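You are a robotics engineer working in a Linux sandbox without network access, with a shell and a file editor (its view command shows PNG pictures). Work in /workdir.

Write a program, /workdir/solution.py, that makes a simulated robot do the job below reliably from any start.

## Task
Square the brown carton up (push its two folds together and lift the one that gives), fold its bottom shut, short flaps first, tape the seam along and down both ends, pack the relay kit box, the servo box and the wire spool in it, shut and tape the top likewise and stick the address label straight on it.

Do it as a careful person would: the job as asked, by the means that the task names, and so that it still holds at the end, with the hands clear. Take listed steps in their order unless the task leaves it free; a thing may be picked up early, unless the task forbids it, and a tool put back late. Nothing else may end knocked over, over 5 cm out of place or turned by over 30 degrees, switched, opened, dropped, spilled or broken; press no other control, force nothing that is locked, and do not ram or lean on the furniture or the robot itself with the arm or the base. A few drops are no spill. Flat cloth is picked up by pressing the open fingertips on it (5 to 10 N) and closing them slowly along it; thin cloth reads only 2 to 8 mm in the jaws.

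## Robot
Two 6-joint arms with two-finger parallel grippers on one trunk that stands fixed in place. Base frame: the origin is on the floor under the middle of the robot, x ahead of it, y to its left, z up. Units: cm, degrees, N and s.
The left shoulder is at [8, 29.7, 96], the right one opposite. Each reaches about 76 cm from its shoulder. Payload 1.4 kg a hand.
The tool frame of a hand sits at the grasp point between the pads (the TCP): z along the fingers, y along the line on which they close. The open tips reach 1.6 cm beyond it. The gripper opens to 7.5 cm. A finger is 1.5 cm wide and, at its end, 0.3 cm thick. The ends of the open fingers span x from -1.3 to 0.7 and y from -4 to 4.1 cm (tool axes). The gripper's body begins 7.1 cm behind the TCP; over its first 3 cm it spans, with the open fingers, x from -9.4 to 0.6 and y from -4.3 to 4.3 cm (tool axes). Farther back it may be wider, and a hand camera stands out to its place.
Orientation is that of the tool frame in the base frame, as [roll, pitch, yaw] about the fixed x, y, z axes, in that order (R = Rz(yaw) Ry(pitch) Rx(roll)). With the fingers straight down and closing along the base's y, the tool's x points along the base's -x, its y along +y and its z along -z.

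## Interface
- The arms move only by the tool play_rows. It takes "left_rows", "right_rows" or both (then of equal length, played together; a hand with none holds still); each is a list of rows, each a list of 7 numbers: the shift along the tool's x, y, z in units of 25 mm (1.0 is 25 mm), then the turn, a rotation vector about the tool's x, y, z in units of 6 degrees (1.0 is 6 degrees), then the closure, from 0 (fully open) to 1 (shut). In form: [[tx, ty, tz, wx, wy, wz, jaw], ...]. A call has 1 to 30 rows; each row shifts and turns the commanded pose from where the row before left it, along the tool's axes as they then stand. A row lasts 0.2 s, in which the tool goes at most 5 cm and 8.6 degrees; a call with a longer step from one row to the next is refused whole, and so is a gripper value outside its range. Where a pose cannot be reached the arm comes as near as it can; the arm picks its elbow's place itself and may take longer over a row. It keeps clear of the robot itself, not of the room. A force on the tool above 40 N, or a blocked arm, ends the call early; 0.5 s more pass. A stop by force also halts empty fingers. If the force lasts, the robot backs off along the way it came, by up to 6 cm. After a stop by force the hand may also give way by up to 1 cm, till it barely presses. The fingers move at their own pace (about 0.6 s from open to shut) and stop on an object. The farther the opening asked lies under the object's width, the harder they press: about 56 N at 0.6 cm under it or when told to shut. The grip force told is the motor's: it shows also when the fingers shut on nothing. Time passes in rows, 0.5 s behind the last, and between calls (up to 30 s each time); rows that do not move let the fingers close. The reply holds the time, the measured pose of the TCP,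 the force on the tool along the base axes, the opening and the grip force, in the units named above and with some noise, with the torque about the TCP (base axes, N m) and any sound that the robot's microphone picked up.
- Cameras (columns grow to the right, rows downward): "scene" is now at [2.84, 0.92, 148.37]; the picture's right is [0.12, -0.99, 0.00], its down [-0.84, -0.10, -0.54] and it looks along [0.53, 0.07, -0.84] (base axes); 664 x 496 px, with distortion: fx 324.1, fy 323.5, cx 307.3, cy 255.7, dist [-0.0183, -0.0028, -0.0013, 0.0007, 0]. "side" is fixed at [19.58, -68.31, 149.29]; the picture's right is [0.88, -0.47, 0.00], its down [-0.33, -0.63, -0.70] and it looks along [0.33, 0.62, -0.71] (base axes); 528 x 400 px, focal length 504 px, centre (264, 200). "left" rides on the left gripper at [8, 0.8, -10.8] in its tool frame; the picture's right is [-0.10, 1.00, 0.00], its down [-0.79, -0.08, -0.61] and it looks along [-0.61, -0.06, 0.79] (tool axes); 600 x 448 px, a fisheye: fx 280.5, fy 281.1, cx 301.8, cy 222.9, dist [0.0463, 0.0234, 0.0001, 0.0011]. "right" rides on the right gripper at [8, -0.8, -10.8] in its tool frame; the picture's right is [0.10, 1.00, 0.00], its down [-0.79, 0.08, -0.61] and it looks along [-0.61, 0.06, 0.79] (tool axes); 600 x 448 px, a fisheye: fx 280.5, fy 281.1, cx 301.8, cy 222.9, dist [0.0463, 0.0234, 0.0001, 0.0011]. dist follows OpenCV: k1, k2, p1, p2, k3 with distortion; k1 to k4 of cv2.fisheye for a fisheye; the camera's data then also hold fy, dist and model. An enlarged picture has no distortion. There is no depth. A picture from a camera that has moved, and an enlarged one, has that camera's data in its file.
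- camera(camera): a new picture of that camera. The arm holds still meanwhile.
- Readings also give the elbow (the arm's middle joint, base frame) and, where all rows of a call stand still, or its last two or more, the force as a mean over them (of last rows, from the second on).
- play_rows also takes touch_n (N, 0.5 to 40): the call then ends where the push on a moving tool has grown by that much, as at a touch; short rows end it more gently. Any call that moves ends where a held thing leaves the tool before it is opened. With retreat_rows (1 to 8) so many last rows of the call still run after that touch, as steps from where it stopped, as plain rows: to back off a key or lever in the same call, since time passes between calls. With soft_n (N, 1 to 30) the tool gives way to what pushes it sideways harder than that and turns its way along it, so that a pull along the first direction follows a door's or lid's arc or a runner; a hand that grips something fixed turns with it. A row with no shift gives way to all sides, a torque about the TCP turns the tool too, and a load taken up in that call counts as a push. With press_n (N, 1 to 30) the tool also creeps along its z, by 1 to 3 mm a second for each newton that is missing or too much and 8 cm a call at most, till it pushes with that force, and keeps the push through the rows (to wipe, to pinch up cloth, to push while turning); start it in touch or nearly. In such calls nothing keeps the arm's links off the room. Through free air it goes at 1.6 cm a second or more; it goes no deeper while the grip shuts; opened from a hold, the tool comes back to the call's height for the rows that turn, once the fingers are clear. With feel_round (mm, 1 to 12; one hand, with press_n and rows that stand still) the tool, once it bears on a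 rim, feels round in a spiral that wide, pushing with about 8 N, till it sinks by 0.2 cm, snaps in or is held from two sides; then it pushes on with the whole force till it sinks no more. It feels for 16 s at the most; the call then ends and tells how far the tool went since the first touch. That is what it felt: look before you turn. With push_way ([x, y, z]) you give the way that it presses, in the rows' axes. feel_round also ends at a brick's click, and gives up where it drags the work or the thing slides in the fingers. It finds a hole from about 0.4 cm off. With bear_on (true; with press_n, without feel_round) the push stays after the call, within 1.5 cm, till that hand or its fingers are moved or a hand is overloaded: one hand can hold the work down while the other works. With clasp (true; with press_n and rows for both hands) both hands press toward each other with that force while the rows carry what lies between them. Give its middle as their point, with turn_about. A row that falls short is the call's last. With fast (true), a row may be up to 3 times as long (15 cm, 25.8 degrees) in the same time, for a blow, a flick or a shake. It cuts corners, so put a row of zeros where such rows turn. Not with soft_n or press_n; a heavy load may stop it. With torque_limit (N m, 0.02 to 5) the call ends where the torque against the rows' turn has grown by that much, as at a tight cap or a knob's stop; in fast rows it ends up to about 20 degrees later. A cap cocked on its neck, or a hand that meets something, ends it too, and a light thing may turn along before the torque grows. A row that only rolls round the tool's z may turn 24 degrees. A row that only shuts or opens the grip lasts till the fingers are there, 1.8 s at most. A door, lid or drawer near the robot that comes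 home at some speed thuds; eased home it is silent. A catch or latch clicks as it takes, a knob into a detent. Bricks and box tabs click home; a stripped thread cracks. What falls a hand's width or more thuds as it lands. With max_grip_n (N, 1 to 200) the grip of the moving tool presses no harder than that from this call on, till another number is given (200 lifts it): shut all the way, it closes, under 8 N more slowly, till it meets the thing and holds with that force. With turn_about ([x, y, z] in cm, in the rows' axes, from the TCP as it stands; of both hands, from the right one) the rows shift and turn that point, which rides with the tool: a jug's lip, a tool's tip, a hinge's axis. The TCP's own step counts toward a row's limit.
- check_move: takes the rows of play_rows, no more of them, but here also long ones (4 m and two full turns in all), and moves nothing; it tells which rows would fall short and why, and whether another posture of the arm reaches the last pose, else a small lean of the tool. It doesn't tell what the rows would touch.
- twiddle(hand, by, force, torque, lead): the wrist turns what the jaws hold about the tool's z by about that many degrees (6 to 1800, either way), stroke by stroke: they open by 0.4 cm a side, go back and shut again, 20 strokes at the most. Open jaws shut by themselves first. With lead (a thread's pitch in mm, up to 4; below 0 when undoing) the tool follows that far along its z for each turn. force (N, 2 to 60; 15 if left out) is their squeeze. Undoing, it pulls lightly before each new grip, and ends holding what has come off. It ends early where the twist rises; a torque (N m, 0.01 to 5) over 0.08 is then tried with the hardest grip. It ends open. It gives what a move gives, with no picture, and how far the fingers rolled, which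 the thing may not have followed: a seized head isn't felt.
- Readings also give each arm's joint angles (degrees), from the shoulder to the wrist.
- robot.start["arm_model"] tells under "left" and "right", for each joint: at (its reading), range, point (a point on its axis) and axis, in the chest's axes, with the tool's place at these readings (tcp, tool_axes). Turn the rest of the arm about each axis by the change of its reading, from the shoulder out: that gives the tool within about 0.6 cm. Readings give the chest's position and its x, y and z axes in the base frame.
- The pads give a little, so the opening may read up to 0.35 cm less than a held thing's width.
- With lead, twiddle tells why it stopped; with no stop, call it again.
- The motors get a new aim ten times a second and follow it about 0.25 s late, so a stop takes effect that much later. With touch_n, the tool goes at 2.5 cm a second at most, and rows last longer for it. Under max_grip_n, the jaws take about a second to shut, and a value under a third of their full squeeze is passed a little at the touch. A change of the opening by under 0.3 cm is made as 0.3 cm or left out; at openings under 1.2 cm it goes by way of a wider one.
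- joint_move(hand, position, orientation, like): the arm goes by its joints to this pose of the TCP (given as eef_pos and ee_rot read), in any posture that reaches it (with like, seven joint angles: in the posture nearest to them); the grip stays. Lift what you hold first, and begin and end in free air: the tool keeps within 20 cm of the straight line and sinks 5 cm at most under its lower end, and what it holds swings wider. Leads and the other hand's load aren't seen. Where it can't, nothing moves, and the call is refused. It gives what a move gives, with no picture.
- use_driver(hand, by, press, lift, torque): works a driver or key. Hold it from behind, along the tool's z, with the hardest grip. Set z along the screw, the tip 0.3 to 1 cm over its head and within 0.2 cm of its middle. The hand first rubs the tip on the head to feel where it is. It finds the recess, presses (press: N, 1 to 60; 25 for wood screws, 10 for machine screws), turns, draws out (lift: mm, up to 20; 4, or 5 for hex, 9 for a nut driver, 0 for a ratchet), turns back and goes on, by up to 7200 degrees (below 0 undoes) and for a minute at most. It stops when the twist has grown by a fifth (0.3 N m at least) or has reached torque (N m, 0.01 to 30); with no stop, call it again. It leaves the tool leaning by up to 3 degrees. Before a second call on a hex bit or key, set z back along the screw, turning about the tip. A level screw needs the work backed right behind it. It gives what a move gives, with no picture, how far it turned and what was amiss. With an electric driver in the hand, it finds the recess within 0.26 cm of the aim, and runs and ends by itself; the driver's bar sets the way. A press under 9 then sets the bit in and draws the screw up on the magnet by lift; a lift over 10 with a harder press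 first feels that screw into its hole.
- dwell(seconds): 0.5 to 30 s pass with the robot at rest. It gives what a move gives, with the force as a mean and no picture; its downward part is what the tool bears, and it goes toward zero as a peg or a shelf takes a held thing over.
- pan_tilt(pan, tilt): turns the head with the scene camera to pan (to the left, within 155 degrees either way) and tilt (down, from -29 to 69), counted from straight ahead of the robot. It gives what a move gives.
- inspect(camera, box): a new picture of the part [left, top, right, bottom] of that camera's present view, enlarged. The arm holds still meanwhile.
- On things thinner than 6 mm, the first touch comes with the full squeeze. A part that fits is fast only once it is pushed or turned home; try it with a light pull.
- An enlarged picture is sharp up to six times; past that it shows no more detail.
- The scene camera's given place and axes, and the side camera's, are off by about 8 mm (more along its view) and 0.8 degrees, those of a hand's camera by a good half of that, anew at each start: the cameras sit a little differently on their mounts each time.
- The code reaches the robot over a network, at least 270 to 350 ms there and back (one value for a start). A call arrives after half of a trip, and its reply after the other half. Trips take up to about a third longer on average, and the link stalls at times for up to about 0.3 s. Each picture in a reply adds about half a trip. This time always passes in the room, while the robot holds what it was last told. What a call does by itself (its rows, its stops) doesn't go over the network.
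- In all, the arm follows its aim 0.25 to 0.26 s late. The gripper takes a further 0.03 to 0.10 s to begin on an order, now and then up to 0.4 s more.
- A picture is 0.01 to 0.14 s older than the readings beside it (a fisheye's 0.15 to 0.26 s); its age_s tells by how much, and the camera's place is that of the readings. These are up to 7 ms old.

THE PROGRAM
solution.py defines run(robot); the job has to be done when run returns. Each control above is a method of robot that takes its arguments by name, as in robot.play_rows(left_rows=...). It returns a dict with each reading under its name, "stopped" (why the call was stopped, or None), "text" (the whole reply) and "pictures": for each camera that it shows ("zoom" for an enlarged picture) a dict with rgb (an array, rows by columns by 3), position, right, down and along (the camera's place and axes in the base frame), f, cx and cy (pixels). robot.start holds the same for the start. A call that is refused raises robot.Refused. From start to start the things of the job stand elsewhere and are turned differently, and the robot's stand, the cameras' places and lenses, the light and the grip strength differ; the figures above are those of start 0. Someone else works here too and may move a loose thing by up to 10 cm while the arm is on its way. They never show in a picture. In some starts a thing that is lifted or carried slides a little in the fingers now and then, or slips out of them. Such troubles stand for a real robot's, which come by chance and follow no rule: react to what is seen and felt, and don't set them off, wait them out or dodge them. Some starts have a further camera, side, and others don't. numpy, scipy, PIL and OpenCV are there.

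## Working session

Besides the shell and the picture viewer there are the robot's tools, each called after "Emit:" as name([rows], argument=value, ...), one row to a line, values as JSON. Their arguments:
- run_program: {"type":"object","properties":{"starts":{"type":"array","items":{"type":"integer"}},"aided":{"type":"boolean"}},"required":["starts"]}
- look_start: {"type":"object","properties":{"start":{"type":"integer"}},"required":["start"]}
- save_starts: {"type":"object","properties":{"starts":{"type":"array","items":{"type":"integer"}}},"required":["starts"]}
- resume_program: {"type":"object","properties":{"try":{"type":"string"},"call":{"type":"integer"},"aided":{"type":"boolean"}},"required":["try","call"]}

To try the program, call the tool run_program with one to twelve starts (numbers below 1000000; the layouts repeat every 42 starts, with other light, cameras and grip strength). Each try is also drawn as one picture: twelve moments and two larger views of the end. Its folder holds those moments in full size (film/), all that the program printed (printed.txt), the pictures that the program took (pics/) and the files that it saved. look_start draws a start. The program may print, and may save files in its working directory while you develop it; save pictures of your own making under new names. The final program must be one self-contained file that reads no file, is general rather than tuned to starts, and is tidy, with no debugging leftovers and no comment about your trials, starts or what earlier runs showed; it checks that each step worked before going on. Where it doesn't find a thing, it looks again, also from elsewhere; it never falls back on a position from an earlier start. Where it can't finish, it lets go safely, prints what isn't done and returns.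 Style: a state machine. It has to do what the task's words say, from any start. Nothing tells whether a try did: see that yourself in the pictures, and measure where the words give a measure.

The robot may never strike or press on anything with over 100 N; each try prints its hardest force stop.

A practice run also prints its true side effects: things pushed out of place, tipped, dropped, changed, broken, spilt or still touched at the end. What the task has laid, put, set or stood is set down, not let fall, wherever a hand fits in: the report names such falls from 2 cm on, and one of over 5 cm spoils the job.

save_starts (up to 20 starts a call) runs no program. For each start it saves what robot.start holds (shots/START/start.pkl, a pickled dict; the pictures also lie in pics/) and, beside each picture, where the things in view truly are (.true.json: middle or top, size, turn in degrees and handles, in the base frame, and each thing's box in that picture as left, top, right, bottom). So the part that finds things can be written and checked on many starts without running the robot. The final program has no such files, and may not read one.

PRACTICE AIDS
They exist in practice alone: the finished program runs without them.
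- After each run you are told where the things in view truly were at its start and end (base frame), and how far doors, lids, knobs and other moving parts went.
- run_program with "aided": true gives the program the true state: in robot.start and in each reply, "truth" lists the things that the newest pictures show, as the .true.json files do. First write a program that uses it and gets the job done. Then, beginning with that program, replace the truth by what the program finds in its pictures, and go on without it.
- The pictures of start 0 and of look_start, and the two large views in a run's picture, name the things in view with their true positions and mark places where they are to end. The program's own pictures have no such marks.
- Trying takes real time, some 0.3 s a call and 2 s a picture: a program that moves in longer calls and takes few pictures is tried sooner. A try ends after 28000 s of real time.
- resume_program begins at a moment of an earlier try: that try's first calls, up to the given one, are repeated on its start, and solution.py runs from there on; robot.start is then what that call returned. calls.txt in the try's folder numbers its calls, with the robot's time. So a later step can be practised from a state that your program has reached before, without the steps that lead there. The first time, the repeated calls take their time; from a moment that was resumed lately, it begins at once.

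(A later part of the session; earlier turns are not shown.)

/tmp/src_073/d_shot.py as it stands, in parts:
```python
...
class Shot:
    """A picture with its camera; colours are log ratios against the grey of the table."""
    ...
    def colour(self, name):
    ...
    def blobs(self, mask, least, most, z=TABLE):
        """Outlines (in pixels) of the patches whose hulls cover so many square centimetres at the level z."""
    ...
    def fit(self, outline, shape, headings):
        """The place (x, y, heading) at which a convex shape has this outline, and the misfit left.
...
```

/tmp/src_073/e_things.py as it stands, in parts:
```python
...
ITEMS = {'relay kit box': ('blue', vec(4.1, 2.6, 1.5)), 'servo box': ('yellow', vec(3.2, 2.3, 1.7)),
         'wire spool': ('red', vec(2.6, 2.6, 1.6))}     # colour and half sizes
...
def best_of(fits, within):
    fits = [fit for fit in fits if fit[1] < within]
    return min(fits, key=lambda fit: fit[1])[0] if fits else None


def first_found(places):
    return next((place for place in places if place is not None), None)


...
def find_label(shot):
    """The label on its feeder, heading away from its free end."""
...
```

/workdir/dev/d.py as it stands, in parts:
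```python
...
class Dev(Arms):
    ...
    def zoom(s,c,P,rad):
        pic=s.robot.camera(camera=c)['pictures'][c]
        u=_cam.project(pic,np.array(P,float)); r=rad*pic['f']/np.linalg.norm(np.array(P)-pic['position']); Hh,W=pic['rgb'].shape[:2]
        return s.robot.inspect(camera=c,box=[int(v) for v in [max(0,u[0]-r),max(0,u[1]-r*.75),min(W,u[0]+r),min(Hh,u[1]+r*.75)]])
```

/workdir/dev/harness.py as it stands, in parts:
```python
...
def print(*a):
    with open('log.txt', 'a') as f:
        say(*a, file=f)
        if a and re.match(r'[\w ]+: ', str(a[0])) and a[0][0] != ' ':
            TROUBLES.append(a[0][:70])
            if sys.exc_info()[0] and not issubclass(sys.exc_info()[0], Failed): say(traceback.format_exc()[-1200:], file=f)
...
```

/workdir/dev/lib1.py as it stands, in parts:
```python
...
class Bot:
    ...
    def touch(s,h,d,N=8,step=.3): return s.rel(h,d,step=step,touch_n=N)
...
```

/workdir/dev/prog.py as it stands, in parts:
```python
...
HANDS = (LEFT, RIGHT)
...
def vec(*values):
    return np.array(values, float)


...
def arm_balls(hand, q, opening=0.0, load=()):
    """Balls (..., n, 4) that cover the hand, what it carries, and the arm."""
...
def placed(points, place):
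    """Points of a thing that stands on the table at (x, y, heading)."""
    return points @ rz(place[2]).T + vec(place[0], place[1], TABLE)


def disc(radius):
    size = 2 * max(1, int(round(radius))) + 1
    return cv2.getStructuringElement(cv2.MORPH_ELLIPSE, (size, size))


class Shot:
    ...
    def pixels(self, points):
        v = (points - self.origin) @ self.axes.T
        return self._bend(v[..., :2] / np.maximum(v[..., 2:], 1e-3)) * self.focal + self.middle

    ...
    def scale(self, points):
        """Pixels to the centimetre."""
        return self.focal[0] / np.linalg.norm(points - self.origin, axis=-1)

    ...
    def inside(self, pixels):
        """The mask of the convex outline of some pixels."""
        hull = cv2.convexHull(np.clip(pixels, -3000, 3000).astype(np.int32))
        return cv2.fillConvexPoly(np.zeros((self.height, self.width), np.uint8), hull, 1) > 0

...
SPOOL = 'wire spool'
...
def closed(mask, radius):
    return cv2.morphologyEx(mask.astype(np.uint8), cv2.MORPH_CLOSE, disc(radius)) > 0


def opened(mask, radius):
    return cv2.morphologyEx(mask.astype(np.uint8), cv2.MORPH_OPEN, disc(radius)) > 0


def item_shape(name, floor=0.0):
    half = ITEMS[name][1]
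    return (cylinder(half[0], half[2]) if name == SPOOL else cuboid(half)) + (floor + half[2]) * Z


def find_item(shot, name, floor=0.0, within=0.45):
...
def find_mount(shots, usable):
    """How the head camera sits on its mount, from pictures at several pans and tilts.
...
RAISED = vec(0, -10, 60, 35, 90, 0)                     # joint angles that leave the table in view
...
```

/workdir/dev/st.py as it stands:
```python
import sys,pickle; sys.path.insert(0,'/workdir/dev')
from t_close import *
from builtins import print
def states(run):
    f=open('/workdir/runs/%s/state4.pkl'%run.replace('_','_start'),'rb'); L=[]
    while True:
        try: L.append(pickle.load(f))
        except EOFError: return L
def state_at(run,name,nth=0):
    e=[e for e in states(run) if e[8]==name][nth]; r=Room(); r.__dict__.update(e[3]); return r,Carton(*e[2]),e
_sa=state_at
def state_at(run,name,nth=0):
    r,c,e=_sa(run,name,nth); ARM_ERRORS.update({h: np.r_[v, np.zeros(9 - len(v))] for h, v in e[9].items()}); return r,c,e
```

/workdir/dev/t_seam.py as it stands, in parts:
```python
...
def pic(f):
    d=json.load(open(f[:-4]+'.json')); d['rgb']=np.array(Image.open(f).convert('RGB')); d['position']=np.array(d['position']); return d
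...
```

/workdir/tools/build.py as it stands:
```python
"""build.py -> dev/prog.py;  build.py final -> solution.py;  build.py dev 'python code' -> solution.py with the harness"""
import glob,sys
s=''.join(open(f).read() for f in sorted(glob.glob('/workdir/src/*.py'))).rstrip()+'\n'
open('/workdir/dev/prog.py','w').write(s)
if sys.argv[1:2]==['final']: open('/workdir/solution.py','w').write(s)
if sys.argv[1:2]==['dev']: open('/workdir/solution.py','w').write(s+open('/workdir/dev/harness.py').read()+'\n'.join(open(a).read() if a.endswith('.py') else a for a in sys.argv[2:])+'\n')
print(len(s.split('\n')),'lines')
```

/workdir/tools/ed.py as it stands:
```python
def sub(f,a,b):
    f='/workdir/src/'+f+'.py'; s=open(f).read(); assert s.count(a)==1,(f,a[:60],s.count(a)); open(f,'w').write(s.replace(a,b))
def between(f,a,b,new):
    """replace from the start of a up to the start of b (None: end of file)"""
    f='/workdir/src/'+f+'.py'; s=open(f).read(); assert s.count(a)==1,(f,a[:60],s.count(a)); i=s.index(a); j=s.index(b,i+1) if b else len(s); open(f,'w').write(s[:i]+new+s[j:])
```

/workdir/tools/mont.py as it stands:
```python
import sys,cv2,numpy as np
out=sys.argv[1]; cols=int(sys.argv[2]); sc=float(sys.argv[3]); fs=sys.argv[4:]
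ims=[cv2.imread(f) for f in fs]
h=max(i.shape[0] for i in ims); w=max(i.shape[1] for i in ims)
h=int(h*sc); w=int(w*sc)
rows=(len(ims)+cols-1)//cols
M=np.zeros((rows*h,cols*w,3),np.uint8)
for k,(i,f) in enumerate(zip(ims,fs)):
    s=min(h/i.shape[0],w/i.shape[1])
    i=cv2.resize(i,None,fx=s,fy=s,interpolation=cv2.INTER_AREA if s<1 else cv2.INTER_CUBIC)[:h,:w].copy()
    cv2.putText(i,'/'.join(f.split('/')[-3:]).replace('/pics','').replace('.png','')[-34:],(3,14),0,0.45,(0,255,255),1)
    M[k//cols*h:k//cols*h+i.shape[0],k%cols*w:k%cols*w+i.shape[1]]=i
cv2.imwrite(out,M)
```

```bash
cd /workdir; ls runs/076_start127/pics/*.png | sed 's/.*pics\///' | tail -112 | head -16 | tr '\n' ' '; cat > dev/t_127.py <<'E'
exec(open('/workdir/dev/t_seam.py').read().split('ims=[]')[0])
balls=np.vstack([arm_balls(h,RAISED,7.5) for h in HANDS])+vec(0,0,0,.8)
R='/workdir/runs/076_start127/pics/'
S=[Shot(pic(f),arms=balls) for f in sorted(glob.glob(R+'*scene.png'))[1:5]]; mount=find_mount(S,S[0].free); grey=S[-1].grey
ims=[]
for f in ('010_scene','409_scene','411_zoom','413_scene','420_zoom','426_zoom'):
    shot=Shot(pic(R+f+'.png'),mount,None if 'scene' in f else grey,balls); grey=shot.grey
    mask=shot.colour('red'); body = opened(closed(mask | shot.colour('dark') & shot.free, 1), 1)
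    parts = ndimage.label(body)[0]
    m = body & np.isin(parts, np.flatnonzero(np.bincount(parts[mask], minlength=1) > 10))
    print(f,find_item(shot,SPOOL),[shot.fit(b,item_shape(SPOOL),[0]) for b in shot.blobs(closed(m,2),12,400)])
    im=shot.picture['rgb'][...,::-1].copy(); im[body]=(255,0,0); im[m]=(0,255,0); im[mask]=(0,0,255); ims.append(cv2.resize(im,(400,300),interpolation=cv2.INTER_AREA))
cv2.imwrite('/workdir/view/m.png',np.vstack([np.hstack(ims[:3]),np.hstack(ims[3:])]))
E
python3 dev/t_127.py; sed -n 1,45p src/d_shot.py
```

```text
199_zoom.png 201_zoom.png 220_zoom.png 222_scene.png 223_zoom.png 225_right.png 235_scene.png 236_zoom.png 238_zoom.png 254_zoom.png 291_zoom.png 292_zoom.png 295_zoom.png 301_zoom.png 304_zoom.png 311_zoom.png 010_scene [33.9  4.1 57.5] [(array([ 49.3, -45. ,   8.8]), 2.666097400582924), (array([ 58.7, -43.1,   0. ]), 0.45423222266504765), (array([ 33.9,   4.1, -12.5]), 0.09091314179107125)]
409_scene None [(array([ 45.2, -60.8, 320. ]), 2.77216034922127), (array([ 58.2, -50.8,  12.5]), 0.43935234297477654)]
411_zoom [ 33.    4.8 164.2] [(array([33. ,  4.8,  4.2]), 0.015483550400703566)]
413_scene [ 33.    4.9 137.5] [(array([ 50.6, -55. ,  72.5]), 2.5825113405418882), (array([ 58. , -50.8,   5. ]), 0.47860939934957525), (array([33. ,  4.9, -2.5]), 0.06831570292728513)]
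420_zoom [ 32.9   5.  120.4] [(array([32.9,  5. ,  0.4]), 0.0254646469526638)]
426_zoom [33.   4.8 45. ] [(array([ 58.2, -50.8, -30.1]), 0.4492214652402223), (array([33. ,  4.8,  5. ]), 0.025288033839298067)]
# ---------------------------------------------------------------- pictures

TABLE = 74.0                                            # height of the table top
CUBE = np.stack(grid((-1, 1), (-1, 1), (-1, 1)), -1)
DIRECTIONS = np.stack([cos(np.arange(0, 360, 7.5)), sin(np.arange(0, 360, 7.5))])


def cuboid(half, centre=(0, 0, 0)):
    return CUBE * half + centre


def cylinder(radius, half, centre=(0, 0, 0)):
    a, z = grid(range(0, 360, 10), (-half, half))
    return np.stack([radius * cos(a), radius * sin(a), z], -1) + centre


def placed(points, place):
    """Points of a thing that stands on the table at (x, y, heading)."""
    return points @ rz(place[2]).T + vec(place[0], place[1], TABLE)


def disc(radius):
    size = 2 * max(1, int(round(radius))) + 1
    return cv2.getStructuringElement(cv2.MORPH_ELLIPSE, (size, size))


class Shot:
    """A picture with its camera; colours are log ratios against the grey of the table."""

    def __init__(self, picture, mount=np.zeros(6), grey=None, arms=np.zeros((0, 4))):
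        self.picture = picture
        self.height, self.width = picture['rgb'].shape[:2]
        self.mounted(mount)
        self.focal, self.middle = vec(picture['f'], picture.get('fy', picture['f'])), vec(picture['cx'], picture['cy'])
        self.free = ~self.covered(arms) & ~self.behind_plate()
        logs = np.log(cv2.GaussianBlur(picture['rgb'].astype(np.float32), (0, 0), 0.7) + 8)
        tones = np.stack([logs[..., 0] - logs[..., 1], logs[..., 2] - logs[..., 1], logs.mean(-1)], -1)
        if grey is None:
            some = tones[::4, ::4].reshape(-1, 3)
            some = some[(np.abs(some[:, 0] - 0.03) < 0.17) & (np.abs(some[:, 1] + 0.08) < 0.22)]
            grey = np.median(some[some[:, 2] >= np.median(some[:, 2])], 0)
        self.grey = grey
        self.red, self.blue, self.light = np.moveaxis(tones - grey, -1, 0)

    def mounted(self, mount):
```

View /workdir/view/m.png

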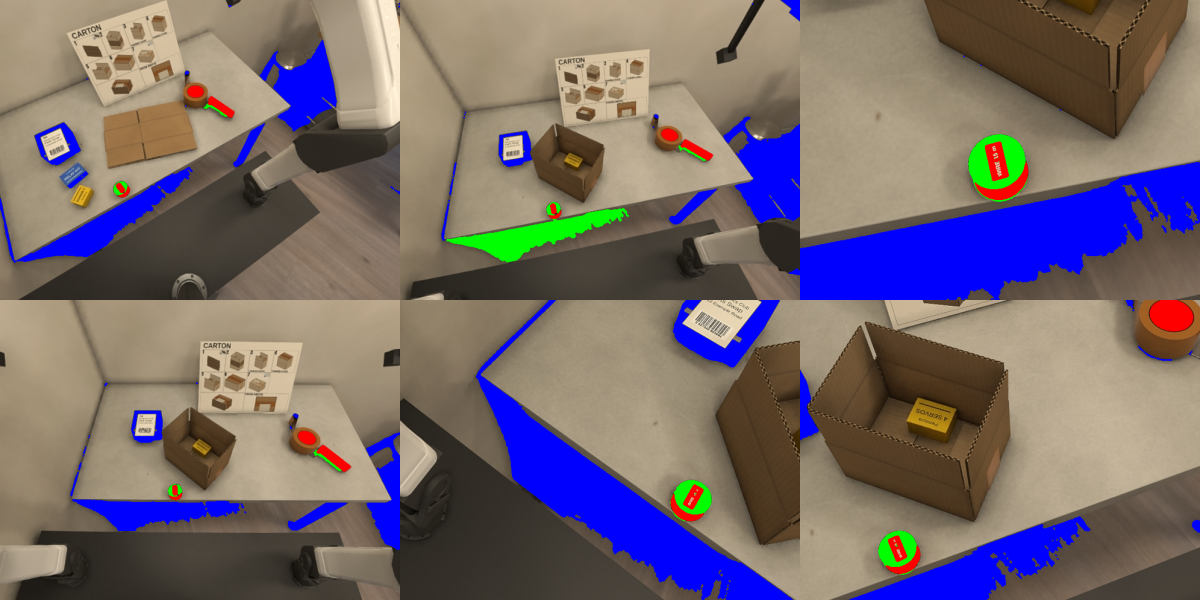

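```bash
cd /workdir; sed -i "s/mount,None if 'scene' in f else grey,balls); grey=shot.grey/mount,S[0].grey,balls)/" dev/t_127.py; python3 dev/t_127.py | cut -c1-150; sed -n '/^def item_shape/,/^def find_item/p;/^def find_near/,/^def find_flat/p' src/e_things.py; cat dev/t_survey.py | head -40
```

```text
010_scene [33.9  4.1 75. ] [(array([ 49.3, -44.8,   8.8]), 2.7124617589643427), (array([ 58.7, -43.1,   0. ]), 0.45412289332143735), (array([ 33.9,   
409_scene None [(array([ 50.5, -54.7,   1.2]), 2.5951468287304116), (array([ 58.2, -50.8,  12.5]), 0.43935234297477654)]
411_zoom None [(array([ 27.4, -11.2,  33. ]), 10.916534353737765)]
413_scene None [(array([ 50.6, -54.2,  60.8]), 2.8840679514926), (array([ 58. , -50.8,  15. ]), 0.48244547015908196)]
420_zoom None []
426_zoom None [(array([29.4, 10. , 12.5]), 10.556967752186724), (array([ 58.2, -50.8, -30.1]), 0.4485783414573022)]
def item_shape(name, floor=0.0):
    half = ITEMS[name][1]
    return (cylinder(half[0], half[2]) if name == SPOOL else cuboid(half)) + (floor + half[2]) * Z


def find_item(shot, name, floor=0.0, within=0.45):
def find_near(shot, name, place):
    """The place of a thing, or of the gun's handle, within 3 cm of where it is expected, by the contrast along its outline."""
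    shape = cuboid(HANDLE - 0.1, GUN_HEIGHT * Z) if name == 'gun' else item_shape(name)
    mask = shot.colour('red' if name == 'gun' else ITEMS[name][0]) | (name == SPOOL) & shot.colour('dark')
    x, y = grid(np.arange(-3, 3.01, 0.15), np.arange(-3, 3.01, 0.15))
    found = []
    for angle in (0,) if name == SPOOL else (0, -6, 6, -14, 14, -25, 25):
        rim, out = shot.rim(placed(shape, place + angle * Z), 40)
        shifted = rim + np.c_[x, y, 0 * x][:, None]
        scores = sum(shot.sample(mask, shifted - d * out) - shot.sample(mask, shifted + d * out) for d in (0.15, 0.45)).mean(-1) / 2
        k = scores.argmax()
        found.append((scores[k], place + vec(x[k], y[k], angle)))
    score, seen = max(found, key=lambda one: one[0])
    return seen if score > 0.3 else None


def find_roller(shot, near, axis):
    """How far, on the level, the roller of the held gun is from where it is expected.

    Tape covers its face, and the end that is toward the camera is dark."""
    face = unit(np.cross(axis, np.cross(shot.origin - near, axis)))
    below = unit((axis @ Z) * axis + (face @ Z) * face - Z)
    along, angle = (a[:, None] for a in grid(np.arange(-3.15, 3.2, 0.3), range(15, 61, 15)))
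    points = np.vstack([along * axis + 1.2 * (cos(angle) * face + sin(angle) * below), along[::4] * axis + 1.6 * below])
    weights = np.r_[np.where(np.abs(along[:, 0]) < 2.4, 1, -2), np.full(len(along[::4]), -1)]
    end = 2.5 * np.sign((shot.origin - near) @ axis) * axis + np.array([0 * face, -0.6 * face, 0.6 * below, -0.6 * below])
    shifts = np.stack(grid(np.arange(-6, 6.1, 0.15), np.arange(-6, 6.1, 0.15), [0]), -1)
    scores = shot.sample(shot.colour('tape'), near + shifts[:, None] + points) @ weights / (weights > 0).sum()
    scores += 0.3 * shot.sample(shot.light < -1, near + shifts[:, None] + end).mean(-1) - 0.01 * np.linalg.norm(shifts, axis=1)
    return shifts[scores.argmax()] if scores.max() > 0.7 else None


def find_flat(shot):
"""all finders on the survey pictures of all runs, against the truth"""
import sys,glob; sys.path.insert(0,'dev')
from st import *
for d in sorted(glob.glob('runs/%s_start*'%sys.argv[1])):
    run=d[5:].replace('start',''); L=load(run); S=states(run)
    if len(L)<4 or L[0][1]!='survey': continue
    mount=[e for e in L if e[1]!='survey' or e[0]=='zoom']; mount=(mount or L[-1:])[0][3]; out=[]
    for i in (0,2,3):
        e=list(L[i]); e[3]=mount; s=shot_of(e); T=e[9]
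        for n in ITEMS:
            p=find_item(s,n)
            if n in T: out.append('-' if p is None else '%.1f'%np.linalg.norm(p[:2]-T[n]['centre'][:2]))
        out.append(''.join('-' if f(s) is None else c for f,c in ((find_gun,'G'),(find_label,'L'),(find_flat,'F')))+' |')
    print(run,*out)
```

View /workdir/view/m.png

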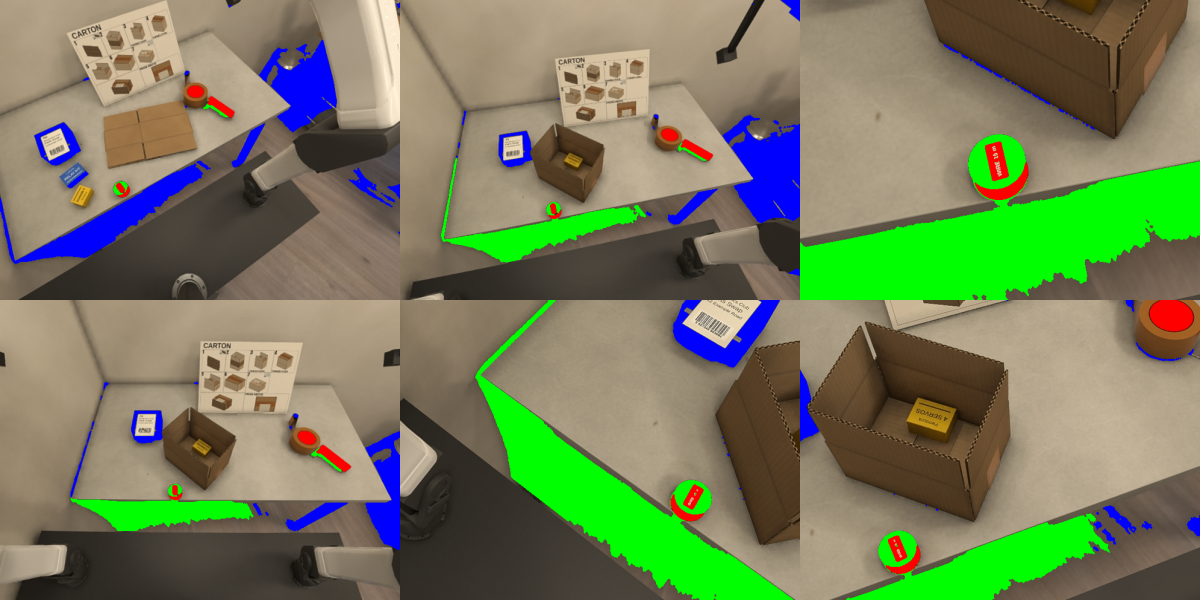

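```bash
cd /workdir; export PYTHONPATH=tools:$PYTHONPATH; python3 - <<'E'
from ed import *
between('e_things','def find_item(','def find_label(','''def spool_masks(shot):
    """Dark patches with red in them, cut ever more sharply from the dark things and shadows that they touch."""
    red, wide = shot.colour('red'), shot.focal[0] / 80
    for darkness, neck in ((-0.7, 1), (-0.7, wide), (-1.1, wide), (-1.4, wide)):
        body = opened(closed(red | shot.colour('dark') & (shot.light < darkness) & shot.free, 1), neck)
        parts = ndimage.label(body)[0]
        mask = body & np.isin(parts, np.flatnonzero(np.bincount(parts[red], minlength=1) > 10))
        for roll in shot.blobs(opened(shot.colour('tape'), 1), 60, 240):
            mask &= ~shot.inside(roll)
        yield mask


def find_item(shot, name, floor=0.0, within=0.45):
    def fitted(mask):
        return best_of([shot.fit(blob, item_shape(name, floor), range(0, 180, 15)) for blob in shot.blobs(closed(mask, 2), 12, 400)[:6]], within)

    return first_found(map(fitted, spool_masks(shot) if name == SPOOL else [shot.colour(ITEMS[name][0])]))


''')
E
python3 tools/build.py; grep -n "find_item" src/*; sed -n '/^def spool_masks/,/^def find_label/p' src/e_things.py | tail -8; cat > dev/t_spool.py <<'E'
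exec(open('/workdir/dev/t_seam.py').read().split('ims=[]')[0])
import collections
balls=np.vstack([arm_balls(h,RAISED,7.5) for h in HANDS])+vec(0,0,0,.8)
for run in sys.argv[1:]:
    R=run+'/pics/'; sc=sorted(glob.glob(R+'*scene.png'))
    S=[Shot(pic(f),arms=balls) for f in sc[1:5]]; mount=find_mount(S,S[0].free); out=collections.Counter()
    for f in (sc[1:]+sorted(glob.glob(R+'*zoom.png'))[::3] if '127' not in run else sorted(glob.glob(R+'4[0-3]*.png'))):
        if 'left' in f or 'right' in f: continue
        shot=Shot(pic(f),mount,S[0].grey,balls); r=[]
        for k,m in enumerate(spool_masks(shot)):
            p=best_of([shot.fit(b,item_shape(SPOOL),[0]) for b in shot.blobs(closed(m,2),12,400)[:6]],.45)
            r.append(None if p is None else tuple((p[:2]/2).round().astype(int)*2))
        k=next((k for k,p in enumerate(r) if p),None)
        out[(k,r[k]) if k is not None else None]+=1
    print(run[-8:],dict(out),flush=True)
E
(python3 dev/t_spool.py runs/076_start127 runs/076_start11[0289] & python3 dev/t_spool.py runs/076_start12[0-5]; wait)
```

```text
2637 lines
src/e_things.py:46:def find_item(shot, name, floor=0.0, within=0.45):
src/j_worker.py:5:FINDERS = {'gun': find_gun, 'label': find_label, **{name: lambda shot, name=name: find_item(shot, name) for name in ITEMS}}
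def find_item(shot, name, floor=0.0, within=0.45):
    def fitted(mask):
        return best_of([shot.fit(blob, item_shape(name, floor), range(0, 180, 15)) for blob in shot.blobs(closed(mask, 2), 12, 400)[:6]], within)

    return first_found(map(fitted, spool_masks(shot) if name == SPOOL else [shot.colour(ITEMS[name][0])]))


def find_label(shot):
start127 {(2, (32, 4)): 6, None: 6, (2, (32, 6)): 4, (1, (32, 4)): 3, (1, (34, 4)): 1, (2, (34, 4)): 1, (2, (34, 6)): 1}
start120 {(0, (56, 14)): 7, (0, (54, 14)): 23, None: 16, (0, (56, 12)): 1, (2, (54, 14)): 2, (1, (48, -4)): 1}
start110 {(0, (36, 10)): 15, (0, (38, 10)): 1, (0, (36, 8)): 16, None: 12, (2, (48, -6)): 1, (0, (46, -2)): 1}
start121 {(0, (52, 8)): 26, (0, (54, 8)): 2, None: 19, (3, (52, 8)): 1, (0, (48, -8)): 2}
start112 {(0, (58, 18)): 25, None: 21, (2, (58, 18)): 1, (1, (40, -8)): 1, (3, (40, -8)): 1}
start122 {(0, (30, 18)): 7, None: 21, (0, (28, 18)): 18, (0, (44, -4)): 1}
start118 {(0, (58, 24)): 21, None: 28, (0, (50, -54)): 1, (0, (46, -4)): 2}
start123 {(0, (34, 6)): 3, None: 18, (0, (32, 6)): 2, (3, (46, -56)): 1, (0, (32, 8)): 24, (0, (46, -6)): 1}
start119 {(0, (36, 20)): 25, None: 23, (0, (44, -4)): 1}
start124 {(0, (22, 30)): 17, None: 39, (2, (22, 30)): 1, (0, (44, -2)): 2, (1, (72, -52)): 1, (0, (36, -52)): 1}
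start125 {(0, (46, 18)): 10, (0, (48, 18)): 4, (0, (46, 16)): 14, (1, (48, 18)): 1, (0, (48, 16)): 1, None: 21, (2, (48, -54)): 1, (0, (44, -2)): 1, (1, (44, -2)): 1}
```

```bash
cd /workdir; grep -n "joint_move\|dwell" runs/076_start124/calls.txt | awk '{print $1,$2,$4}' | cut -d: -f2 | tr '\n' ';'; ls runs/076_start124/pics/*.png | sed 's/.*pics\///; s/.png//' | tr '\n' ' ' | cut -c150-1600
```

```text
97 249.8 dwell;112 300.9 joint_move;119 320.0 joint_move;127 344.4 dwell;138 401.5 dwell;142 410.7 joint_move;143 411.7 joint_move;168 488.8 dwell;187 547.8 dwell;289 819.4 joint_move;291 823.5 joint_move;306 851.7 joint_move;307 852.7 joint_move;409 1133.7 dwell;413 1143.9 joint_move;414 1144.9 joint_move;421 1191.9 dwell;425 1201.3 joint_move;426 1202.3 joint_move;451 1284.3 dwell;479 1372.7 dwell;575 1614.9 joint_move;576 1616.0 joint_move; 032_zoom 035_right 037_right 040_right 043_right 046_right 048_right 051_right 054_zoom 055_zoom 058_right 072_scene 073_zoom 078_scene 079_zoom 088_zoom 091_zoom 125_zoom 128_zoom 139_zoom 147_zoom 151_zoom 161_zoom 163_zoom 175_zoom 177_zoom 185_zoom 187_zoom 206_zoom 208_zoom 227_zoom 229_scene 230_zoom 232_right 241_scene 242_zoom 244_zoom 260_zoom 297_zoom 298_zoom 301_zoom 306_zoom 308_zoom 316_scene 317_zoom 318_zoom 320_zoom 331_zoom 335_scene 336_zoom 338_left 340_left 351_scene 352_zoom 354_scene 355_zoom 358_scene 359_zoom 366_zoom 368_left 373_zoom 380_zoom 382_scene 383_zoom 386_scene 387_zoom 395_zoom 397_scene 398_zoom 400_left 406_scene 407_zoom 413_zoom 415_scene 416_zoom 419_scene 420_zoom 428_zoom 430_scene 431_zoom 433_left 439_scene 440_zoom 446_zoom 448_zoom 459_zoom 461_zoom 472_zoom 474_zoom 481_zoom 483_zoom 501_zoom 503_zoom 510_zoom 513_zoom 530_zoom 532_scene 533_zoom 535_right 544_scene 545_zoom 554_zoom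 556_scene 557_zoom 559_right 568_scene 569_zoom 571_zoom 586_zoom 625_zoom 627_scene 628_zoom 630_right 638_scene 639_zoom 641_zoom 656_zoom 692_zoom 694_scene 695_zoom 697_right 707_zoom 709_scene 710_zoom 713_scene 714_zoom 719_zoom 726_scene 727_zoom 729_scene 730_zoom 743_zoom 
```

View /workdir/runs/076_start124/film.png

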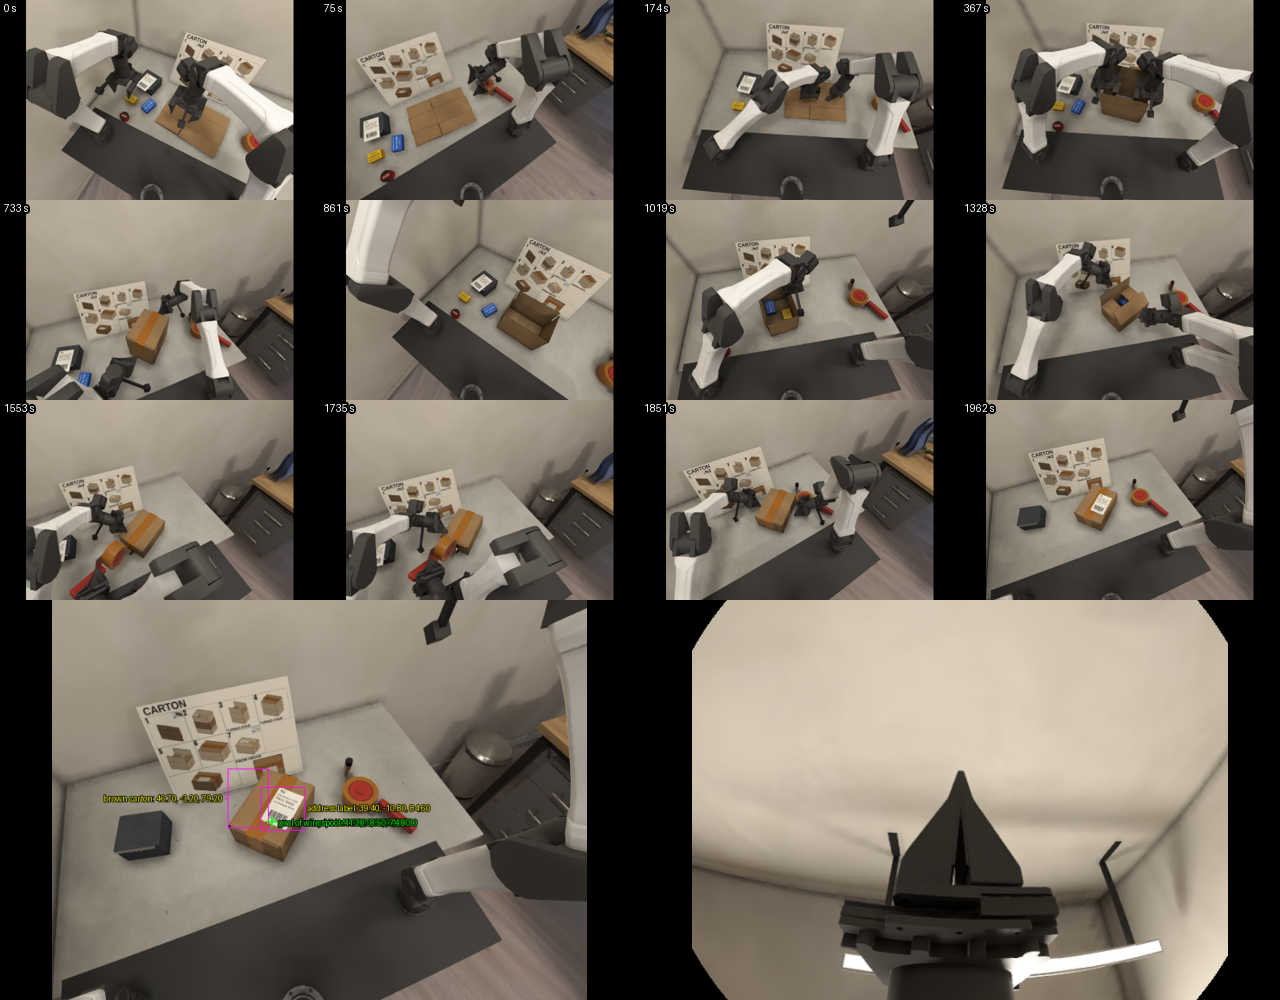

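```bash
cd /workdir; export PYTHONPATH=tools:$PYTHONPATH; python3 - <<'E'
from ed import *
between('e_things','def spool_masks(','def find_label(','''def spool_masks(shot):
    """Dark patches with red in them, cut ever more sharply from the dark things and shadows that they touch."""
    red, wide = shot.colour('red'), shot.focal[0] / 80
    for darkness, neck in ((-0.7, 1), (-0.7, wide), (-1.1, wide), (-1.4, wide)):
        body = opened(closed(red | shot.colour('dark') & (shot.light < darkness) & shot.free, 1), neck)
        parts, count = ndimage.label(body)
        reds, sizes = (np.bincount(parts[mask], minlength=count + 1) for mask in (red, body))
        yield ((reds > 10) & (reds < 0.7 * sizes))[parts]


def find_item(shot, name):
    def fitted(mask):
        return best_of([shot.fit(blob, item_shape(name), range(0, 180, 15)) for blob in shot.blobs(closed(mask, 2), 12, 400)[:6]], 0.45)

    return first_found(map(fitted, spool_masks(shot) if name == SPOOL else [shot.colour(ITEMS[name][0])]))


''')
sub('e_things','def item_shape(name, floor=0.0):','def item_shape(name):')
sub('e_things',' + (floor + half[2]) * Z',' + half[2] * Z')
E
python3 tools/build.py; grep -n "item_shape" src/* | cut -c1-150; sed -i 's/            r.append(None/            SH+=[shot.colour("red")[shot.inside(b)].mean() for b in shot.blobs(closed(m,2),12,400)[:6] if k==0 and shot.fit(b,item_shape(SPOOL),[0])[1]<.3]\n&/; s/out=collections.Counter()/&; SH=[0]/; s/dict(out),flush/dict(out),"max red %.2f"%max(SH),flush/' dev/t_spool.py; (python3 dev/t_spool.py runs/076_start127 runs/076_start11[0289] runs/075_start10[6-8] & python3 dev/t_spool.py runs/076_start12[0-6] runs/075_start109; wait) | sed 's/[(), ]\+/ /g'; sed -n '555,577p' runs/076_start124/calls.txt | awk '{printf "%s %s %s; ",$1,$2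,$4}'; echo;  sed -n '105,121p' runs/076_start124/calls.txt | awk '{printf "%s %s %s; ",$1,$2,$4}'
```

```text
2635 lines
src/e_things.py:29:def item_shape(name):
src/e_things.py:46:        return best_of([shot.fit(blob, item_shape(name), range(0, 180, 15)) for blob in shot.blobs(closed(mask, 2), 12, 400)[:6]], 
src/e_things.py:82:    shape = cuboid(HANDLE - 0.1, GUN_HEIGHT * Z) if name == 'gun' else item_shape(name)
start127 { 2 32 4 : 6 None: 6 2 32 6 : 4 1 32 4 : 3 1 34 4 : 1 2 34 4 : 1 2 34 6 : 1} max red 0.00
start120 { 0 56 14 : 7 0 54 14 : 23 None: 16 0 56 12 : 1 2 54 14 : 2 1 48 -4 : 1} max red 0.63
start110 { 0 36 10 : 15 0 38 10 : 1 0 36 8 : 16 None: 12 2 48 -6 : 1 0 46 -2 : 1} max red 0.52
start121 {None: 20 0 54 8 : 2 0 52 8 : 25 3 52 8 : 1 0 48 -8 : 2} max red 0.67
start112 { 0 58 18 : 25 None: 21 2 58 18 : 1 1 40 -8 : 1 3 40 -8 : 1} max red 0.67
start122 { 0 30 18 : 7 None: 21 0 28 18 : 18 0 44 -4 : 1} max red 0.53
start118 {None: 29 0 58 24 : 20 0 50 -54 : 1 0 46 -4 : 2} max red 0.65
start123 { 0 34 6 : 3 None: 19 0 32 6 : 2 0 32 8 : 24 0 46 -6 : 1} max red 0.53
start119 { 0 36 20 : 25 None: 23 0 44 -4 : 1} max red 0.57
start106 { 0 40 30 : 7 None: 32 1 48 -12 : 1} max red 0.68
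start124 { 0 22 30 : 17 None: 41 2 22 30 : 1 0 44 -2 : 2} max red 0.52
start107 { 0 28 26 : 19 None: 26 0 26 26 : 1 0 40 -8 : 1 0 40 -6 : 1} max red 0.51
start125 { 0 46 18 : 10 0 48 18 : 4 0 46 16 : 14 1 48 18 : 1 0 48 16 : 1 None: 21 2 48 -54 : 1 0 44 -2 : 1 1 44 -2 : 1} max red 0.67
start108 { 0 38 18 : 27 3 60 -8 : 1 None: 19 1 50 -12 : 1 0 50 -12 : 1} max red 0.58
start126 { 0 34 22 : 18 0 34 24 : 6 None: 22 2 34 22 : 2 0 48 0 : 1} max red 0.66
start109 { 0 40 26 : 14 0 40 28 : 2 None: 28 1 46 -4 : 1 0 46 0 : 1} max red 0.62
555 1549.3 play_rows; 556 1550.5 play_rows; 557 1552.5 play_rows; 558 1555.0 play_rows; 559 1557.4 play_rows; 560 1560.4 play_rows; 561 1562.4 play_rows; 562 1564.4 play_rows; 563 1567.3 play_rows; 564 1569.4 play_rows; 565 1571.2 play_rows; 566 1572.6 play_rows; 567 1581.4 play_rows; 568 1592.4 play_rows; 569 1596.6 play_rows; 570 1600.8 play_rows; 571 1603.6 play_rows; 572 1605.4 play_rows; 573 1607.4 play_rows; 574 1613.9 play_rows; 575 1614.9 joint_move; 576 1616.0 joint_move; 577 1616.3 inspect; 
105 276.9 play_rows; 106 279.6 play_rows; 107 286.0 play_rows; 108 292.2 play_rows; 109 294.2 play_rows; 110 295.6 play_rows; 111 299.9 play_rows; 112 300.9 joint_move; 113 301.2 inspect; 114 308.8 play_rows; 115 312.6 play_rows; 116 313.6 play_rows; 117 314.7 play_rows; 118 318.9 play_rows; 119 320.0 joint_move; 120 320.3 inspect; 121 327.8 play_rows; 
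```

```bash
cd /workdir; P=runs/076_start124/pics; python3 tools/mont.py view/m.png 4 0.45 $P/545_zoom.png $P/569_zoom.png $P/586_zoom.png $P/625_zoom.png $P/639_zoom.png $P/656_zoom.png $P/692_zoom.png runs/076_start124/film/08*.png
```

```text
(no output)
```

View /workdir/view/m.png

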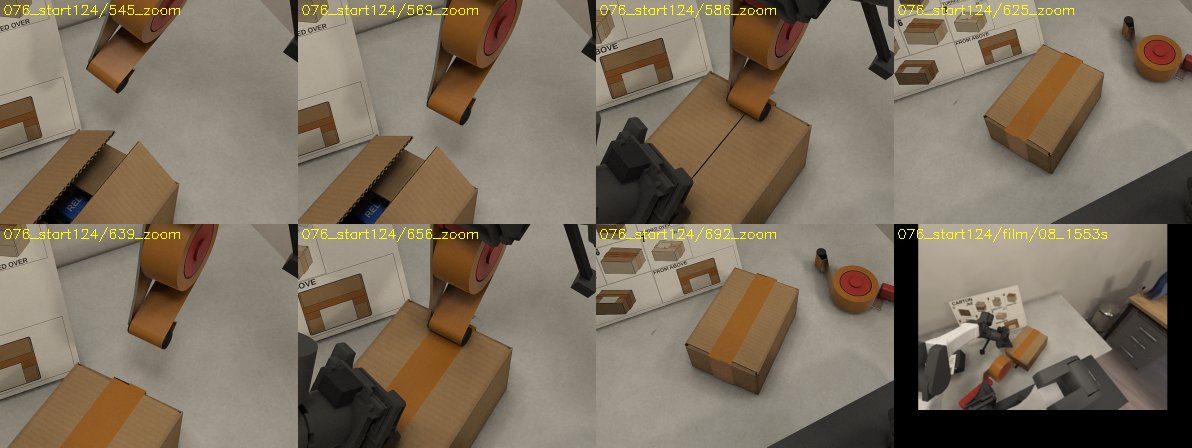

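```bash
cd /workdir; export PYTHONPATH=tools:$PYTHONPATH; python3 - <<'E'
from ed import *
between('e_things','def spool_masks(','def find_item(','''def spool_masks(shot):
    """Dark patches with red in them, cut ever more sharply from the dark things and shadows that they touch.

    A patch with brown all round it is the hub of the tape roll."""
    red, brown, wide = shot.colour('red'), shot.colour('tape') | shot.colour('card'), shot.focal[0] / 80
    for darkness, neck in ((-0.7, 1), (-0.7, wide), (-1.1, wide), (-1.4, wide)):
        body = opened(closed(red | shot.colour('dark') & (shot.light < darkness) & shot.free, 1), neck)
        parts, count = ndimage.label(body)
        grown = cv2.dilate(parts.astype(np.uint16), disc(wide))
        reds, rims, browns = (np.bincount(grown[mask], minlength=count + 1) for mask in (red, ~body, brown & ~body))
        yield body & ((reds > 10) & (browns < 0.6 * rims))[parts]


''')
E
python3 tools/build.py; (python3 dev/t_spool.py runs/076_start127 runs/076_start11[0289] runs/075_start10[6-8] & python3 dev/t_spool.py runs/076_start12[0-6] runs/075_start109; wait) | sed 's/[(), ]\+/ /g; s/max red.*//'
```

```text
2638 lines
start127 { 2 32 4 : 6 None: 6 2 32 6 : 4 2 34 4 : 2 1 32 4 : 2 1 34 4 : 1 2 34 6 : 1} 
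start120 { 0 56 14 : 7 0 54 14 : 23 3 60 -48 : 1 0 56 12 : 1 None: 16 2 54 14 : 2} 
start110 { 0 36 10 : 15 0 38 10 : 1 0 36 8 : 16 None: 14} 
start121 { 0 52 8 : 26 0 54 8 : 2 None: 20 3 52 8 : 1 3 50 -50 : 1} 
start112 { 0 58 18 : 23 None: 22 1 58 18 : 2 2 58 18 : 1 3 40 -8 : 1} 
start122 { 0 30 18 : 7 None: 22 0 28 18 : 18} 
start118 { 0 58 24 : 21 None: 30 0 50 -54 : 1} 
start123 { 0 34 6 : 3 None: 18 0 32 6 : 2 3 46 -56 : 1 0 32 8 : 24 3 46 -6 : 1} 
start119 { 0 36 20 : 25 None: 24} 
start124 { 0 22 30 : 17 None: 41 2 22 30 : 1 1 72 -52 : 1 0 36 -52 : 1} 
start106 { 0 40 30 : 11 None: 29} 
start107 { 0 28 26 : 19 None: 28 0 26 26 : 1} 
start125 { 0 46 18 : 10 0 48 18 : 4 0 46 16 : 14 1 48 18 : 1 0 48 16 : 1 None: 23 2 48 -54 : 1} 
start108 { 0 38 18 : 27 None: 22} 
start126 { 0 34 22 : 18 0 34 24 : 6 None: 23 2 34 22 : 2} 
start109 { 0 40 26 : 14 0 40 28 : 2 None: 30} 
```

```bash
cd /workdir; cat > dev/t_spool2.py <<'E'
exec(open('/workdir/dev/t_seam.py').read().split('ims=[]')[0])
balls=np.vstack([arm_balls(h,RAISED,7.5) for h in HANDS])+vec(0,0,0,.8); ims=[]
for n in (118,120,121,123,124,125):
    R='runs/076_start%d/pics/'%n; sc=sorted(glob.glob(R+'*scene.png'))
    S=[Shot(pic(f),arms=balls) for f in sc[1:5]]; mount=find_mount(S,S[0].free)
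    for f in sc[1:]+sorted(glob.glob(R+'*zoom.png'))[::3]:
        shot=Shot(pic(f),mount,S[0].grey,balls); p=find_item(shot,SPOOL)
        if p is not None and p[1]<-30:
            u,v=shot.pixels(placed(Z,p)).astype(int); im=shot.picture['rgb'][...,::-1].copy(); cv2.circle(im,(int(u),int(v)),int(3.5*shot.scale(placed(Z,p))),(0,255,0),2); ims.append(cv2.resize(im,(300,224),interpolation=cv2.INTER_AREA)); print(f,p)
ims+=[ims[0]*0]*(-len(ims)%4); cv2.imwrite('/workdir/view/m.png',np.vstack([np.hstack(ims[k:k+4]) for k in range(0,len(ims),4)]))
E
python3 dev/t_spool2.py
```

```text
runs/076_start118/pics/170_zoom.png [ 49.  -53.3  35.9]
runs/076_start120/pics/079_scene.png [ 61.  -47.5  80. ]
runs/076_start121/pics/318_zoom.png [ 49.6 -50.9  20. ]
runs/076_start123/pics/078_scene.png [ 46.8 -55.1   0. ]
runs/076_start124/pics/639_zoom.png [ 72.3 -53.  -27.5]
runs/076_start124/pics/692_zoom.png [ 36.2 -51.2  32.1]
runs/076_start125/pics/118_zoom.png [ 48.3 -55.  105. ]
```

View /workdir/view/m.png

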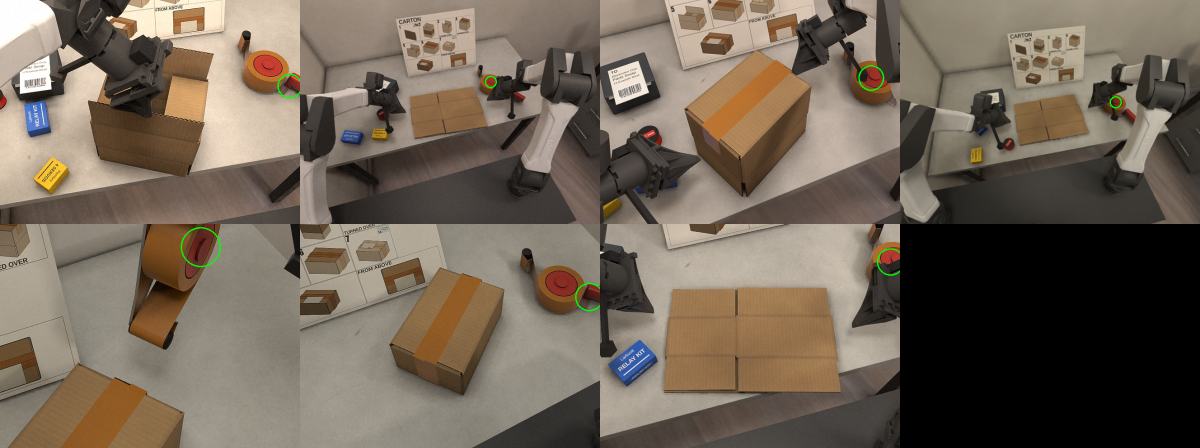

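```bash
cd /workdir; sed -n 10,12p src/h_tools.py; sed -n '/^def plan_tape/,/^def item_balls/p' src/h_tools.py; python3 - <<'E'
L=[l.split() for l in open('/workdir/runs/076_start124/calls.txt') if l[0].isdigit()]
t={int(l[0]):(float(l[1]),l[3]) for l in L}
ins=[k for k in t if t[k][1]=='inspect' and k>520]; print(ins)
for a,b in ((552,577),(617,643)): print(*['%d:%.1f%s'%(k,t[k][0]-t[k-1][0],'' if t[k][1]=='play_rows' else t[k][1][0]) for k in range(a,b)])
E
tail -9 runs/073_start39/tape.txt; grep -h -A3 -B1 "passed its limit" runs/072_start21/text.txt | cut -c1-200 | head -5; grep -B1 -A1 "STOP@453" runs/072_start21/log.txt | cut -c1-100
```

```text
GUN_COURSE = [(15.5, 5, FAR_WALL), (15.5, -TAPE_DOWN, FAR_WALL), (12, -TAPE_DOWN, FAR_WALL), (12, 1.2, FAR_WALL),
              (3, 1.2, FIRST_STRETCH), (-2, 1.2, 52), (-7, 1.2, NEAR_WALL), (-14, 0, NEAR_WALL),
              (-12, -TAPE_DOWN - 1, NEAR_WALL), (-12, -TAPE_DOWN - 1, CUTTING), (-16, -1, CUTTING), (-16, 6, CUTTING)]
def plan_tape(room, carton):
    """The gun's course over the seam; the left hand first straddles the seam, then holds the carton at its side."""
    shut, boxes = carton.folded(WALLS, 90), room.boxes('gun')
    gun = one_course(RIGHT, [gun_pose(shut, x, 0, z, e) for x, z, e in GUN_COURSE], 0, 2.2, in_tool(WORK_GRIP, GUN_BALLS))
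    gun = gun.clear(boxes).best()
    if not gun:
        return None
    x, yaw, pitch = grid((-6.3, -7), range(15, 46, 5), range(25, 61, 5))
    R = (shut.R @ pointing(-yaw, pitch))[:, None]
    tips = shut.on_top(0, 0) + x[:, None, None] * shut.R[:, 0] + vec(7, 3, 0.3)[:, None] * Z
    straddle = Courses(LEFT, tips - R @ TIP, R, yaw / 150 + np.abs(pitch - 35) / 100, 7.5)
    straddle.clear(carton.folded(LONG, 50).panels([4, 6]), [0], BEYOND_FINGERS, slack=0.5)
    x, yaw, pitch, roll = grid((-6, -3, 0), range(40, 91, 10), range(20, 51, 5), range(-60, 1, 20))
    R = (shut.R @ pointing(-yaw, pitch, roll))[:, None]
    tips = shut.on_top(0, 5.4) + x[:, None, None] * shut.R[:, 0] + vec(3, 0.3)[:, None] * Z
    aside = Courses(LEFT, tips - R @ TIP, R, np.abs(pitch - 35) / 100)
    holds = []
    for courses, others in ((straddle, gun.balls[:5]), (aside, gun.balls[4:])):
        plans = courses.clear(boxes + [shut.hull()], part=BEYOND_FINGERS).ranked(40)
        apart = [ball_gap(plan.balls[-1], others).min() for plan in plans]
        holds.append(top(plan._replace(score=min(plan.score, room)) for plan, room in zip(plans, apart) if room > 0))
    if all(holds):
        return Plan(min(gun.score, *[hold.score for hold in holds]), {LEFT: holds[0].poses[LEFT] + holds[1].poses[LEFT], **gun.poses})


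def item_balls(name):
[522, 524, 539, 577, 580, 591, 593, 608, 643, 646, 658, 661, 665, 670, 678, 681, 694]
552:1.2 553:1.2 554:1.0 555:1.2 556:1.2 557:2.0 558:2.5 559:2.4 560:3.0 561:2.0 562:2.0 563:2.9 564:2.1 565:1.8 566:1.4 567:8.8 568:11.0 569:4.2 570:4.2 571:2.8 572:1.8 573:2.0 574:6.5 575:1.0j 576:1.1j
617:2.5 618:2.4 619:1.4 620:1.2 621:1.3 622:1.2 623:1.0 624:1.4 625:1.2 626:1.2 627:2.1 628:2.4 629:2.4 630:3.0 631:2.0 632:2.6 633:2.4 634:4.3 635:4.9 636:7.3 637:4.2 638:4.2 639:2.8 640:2.2 641:1.8 642:6.5
@591 go -10.5 -0.7 e27 [ 0. -7.] sd0.0 m[-10.4   0.3  -0.7]
@592 go -11.0 -0.7 e27 [ 0. -7.] sd-0.1 m[-12.5   0.6  -2.5]
@593 go -12.8 -3.3 e27 [0. 0.] sd-0.1 m[-13.1  -0.1  -3.8]
@594 go -12.0 -3.5 e27 [7. 0.] sd0.3 m[-11.   -1.1  -3.4]  rip
@595 go -11.0 -7.0 e27 [7. 0.] sd0.4 m[-10.7  -0.3  -7.1]  rip, snap, rip
@596 go -11.0 -7.0 e40 [5. 0.] sd0.3 m[-10.8   0.3  -7. ]
@597 go -11.0 -7.0 e48 [5. 0.] sd0.2 m[-10.9   0.4  -6.9]  snap
@598 go -16.0 -1.0 e56 [0. 0.] sd0.1 m[-15.8   0.6  -0.8]
@599 go -16.0 6.0 e56 [0. 0.] sd-0.0 m[-16.    0.3   6. ]
@451 play_rows {} l m[ 41.9  30.3 138.7] aim[ 41.   30.4 140. ] F[ 0.6  0.5 -0.6] w0.0 r m[ 35.8 -26.3  90.9] aim[ 36.2 -25.7  89.1] F[-21.6   2.   15.9] w6.5 
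@453 play_rows {} l m[ 41.9  30.2 138.7] aim[ 41.   30.4 140. ] F[ 0.9 -0.4  0.6] w0.0 r m[ 41.9 -27.8  95.8] aim[ 40.7 -25.7  89.1] F[-9.4 -0.6 11.4] w6.6 stopped in row 4 (right hand): the force on 
@454 play_rows {} l m[ 41.9  30.2 138.7] aim[ 40.8  30.5 139.9] F[0.5 0.6 1.9] w0.0 r m[ 41.9 -28.8  96.9] aim[ 42.4 -27.9  94.5] F[-13.7  -1.9  10.2] w2.5 
@455 play_rows {} l m[ 41.9  30.2 138.7] aim[ 40.8  30.5 139.9] F[ 0.5  0.6 -0.5] w0.0 r m[ 43.1 -26.3  97.6] aim[ 41.7 -25.7  93.1] F[-12.5  -1.3  15.3] w1.6 
@456 play_rows {} l m[ 41.9  30.2 138.7] aim[ 40.8  30.5 139.9] F[-0.4 -1.5  0.2] w0.0 r m[ 43.5 -25.8  98.1] aim[ 41.7 -25.7  93.1] F[-10.4  -0.1  16.2] w0.0 
  bring [ 51.1 -25.  -89.6] 1.3 cpu1
  STOP@453 stopped in row 4 (right hand): the force on the tool passed its limit at 50 N (the readin
  see [ 51.3 -24.5 -91.1] t90 c86 f[ 0  0  0  0 90 90 90 90] off [ 0.2  0.5 -1.5]
```

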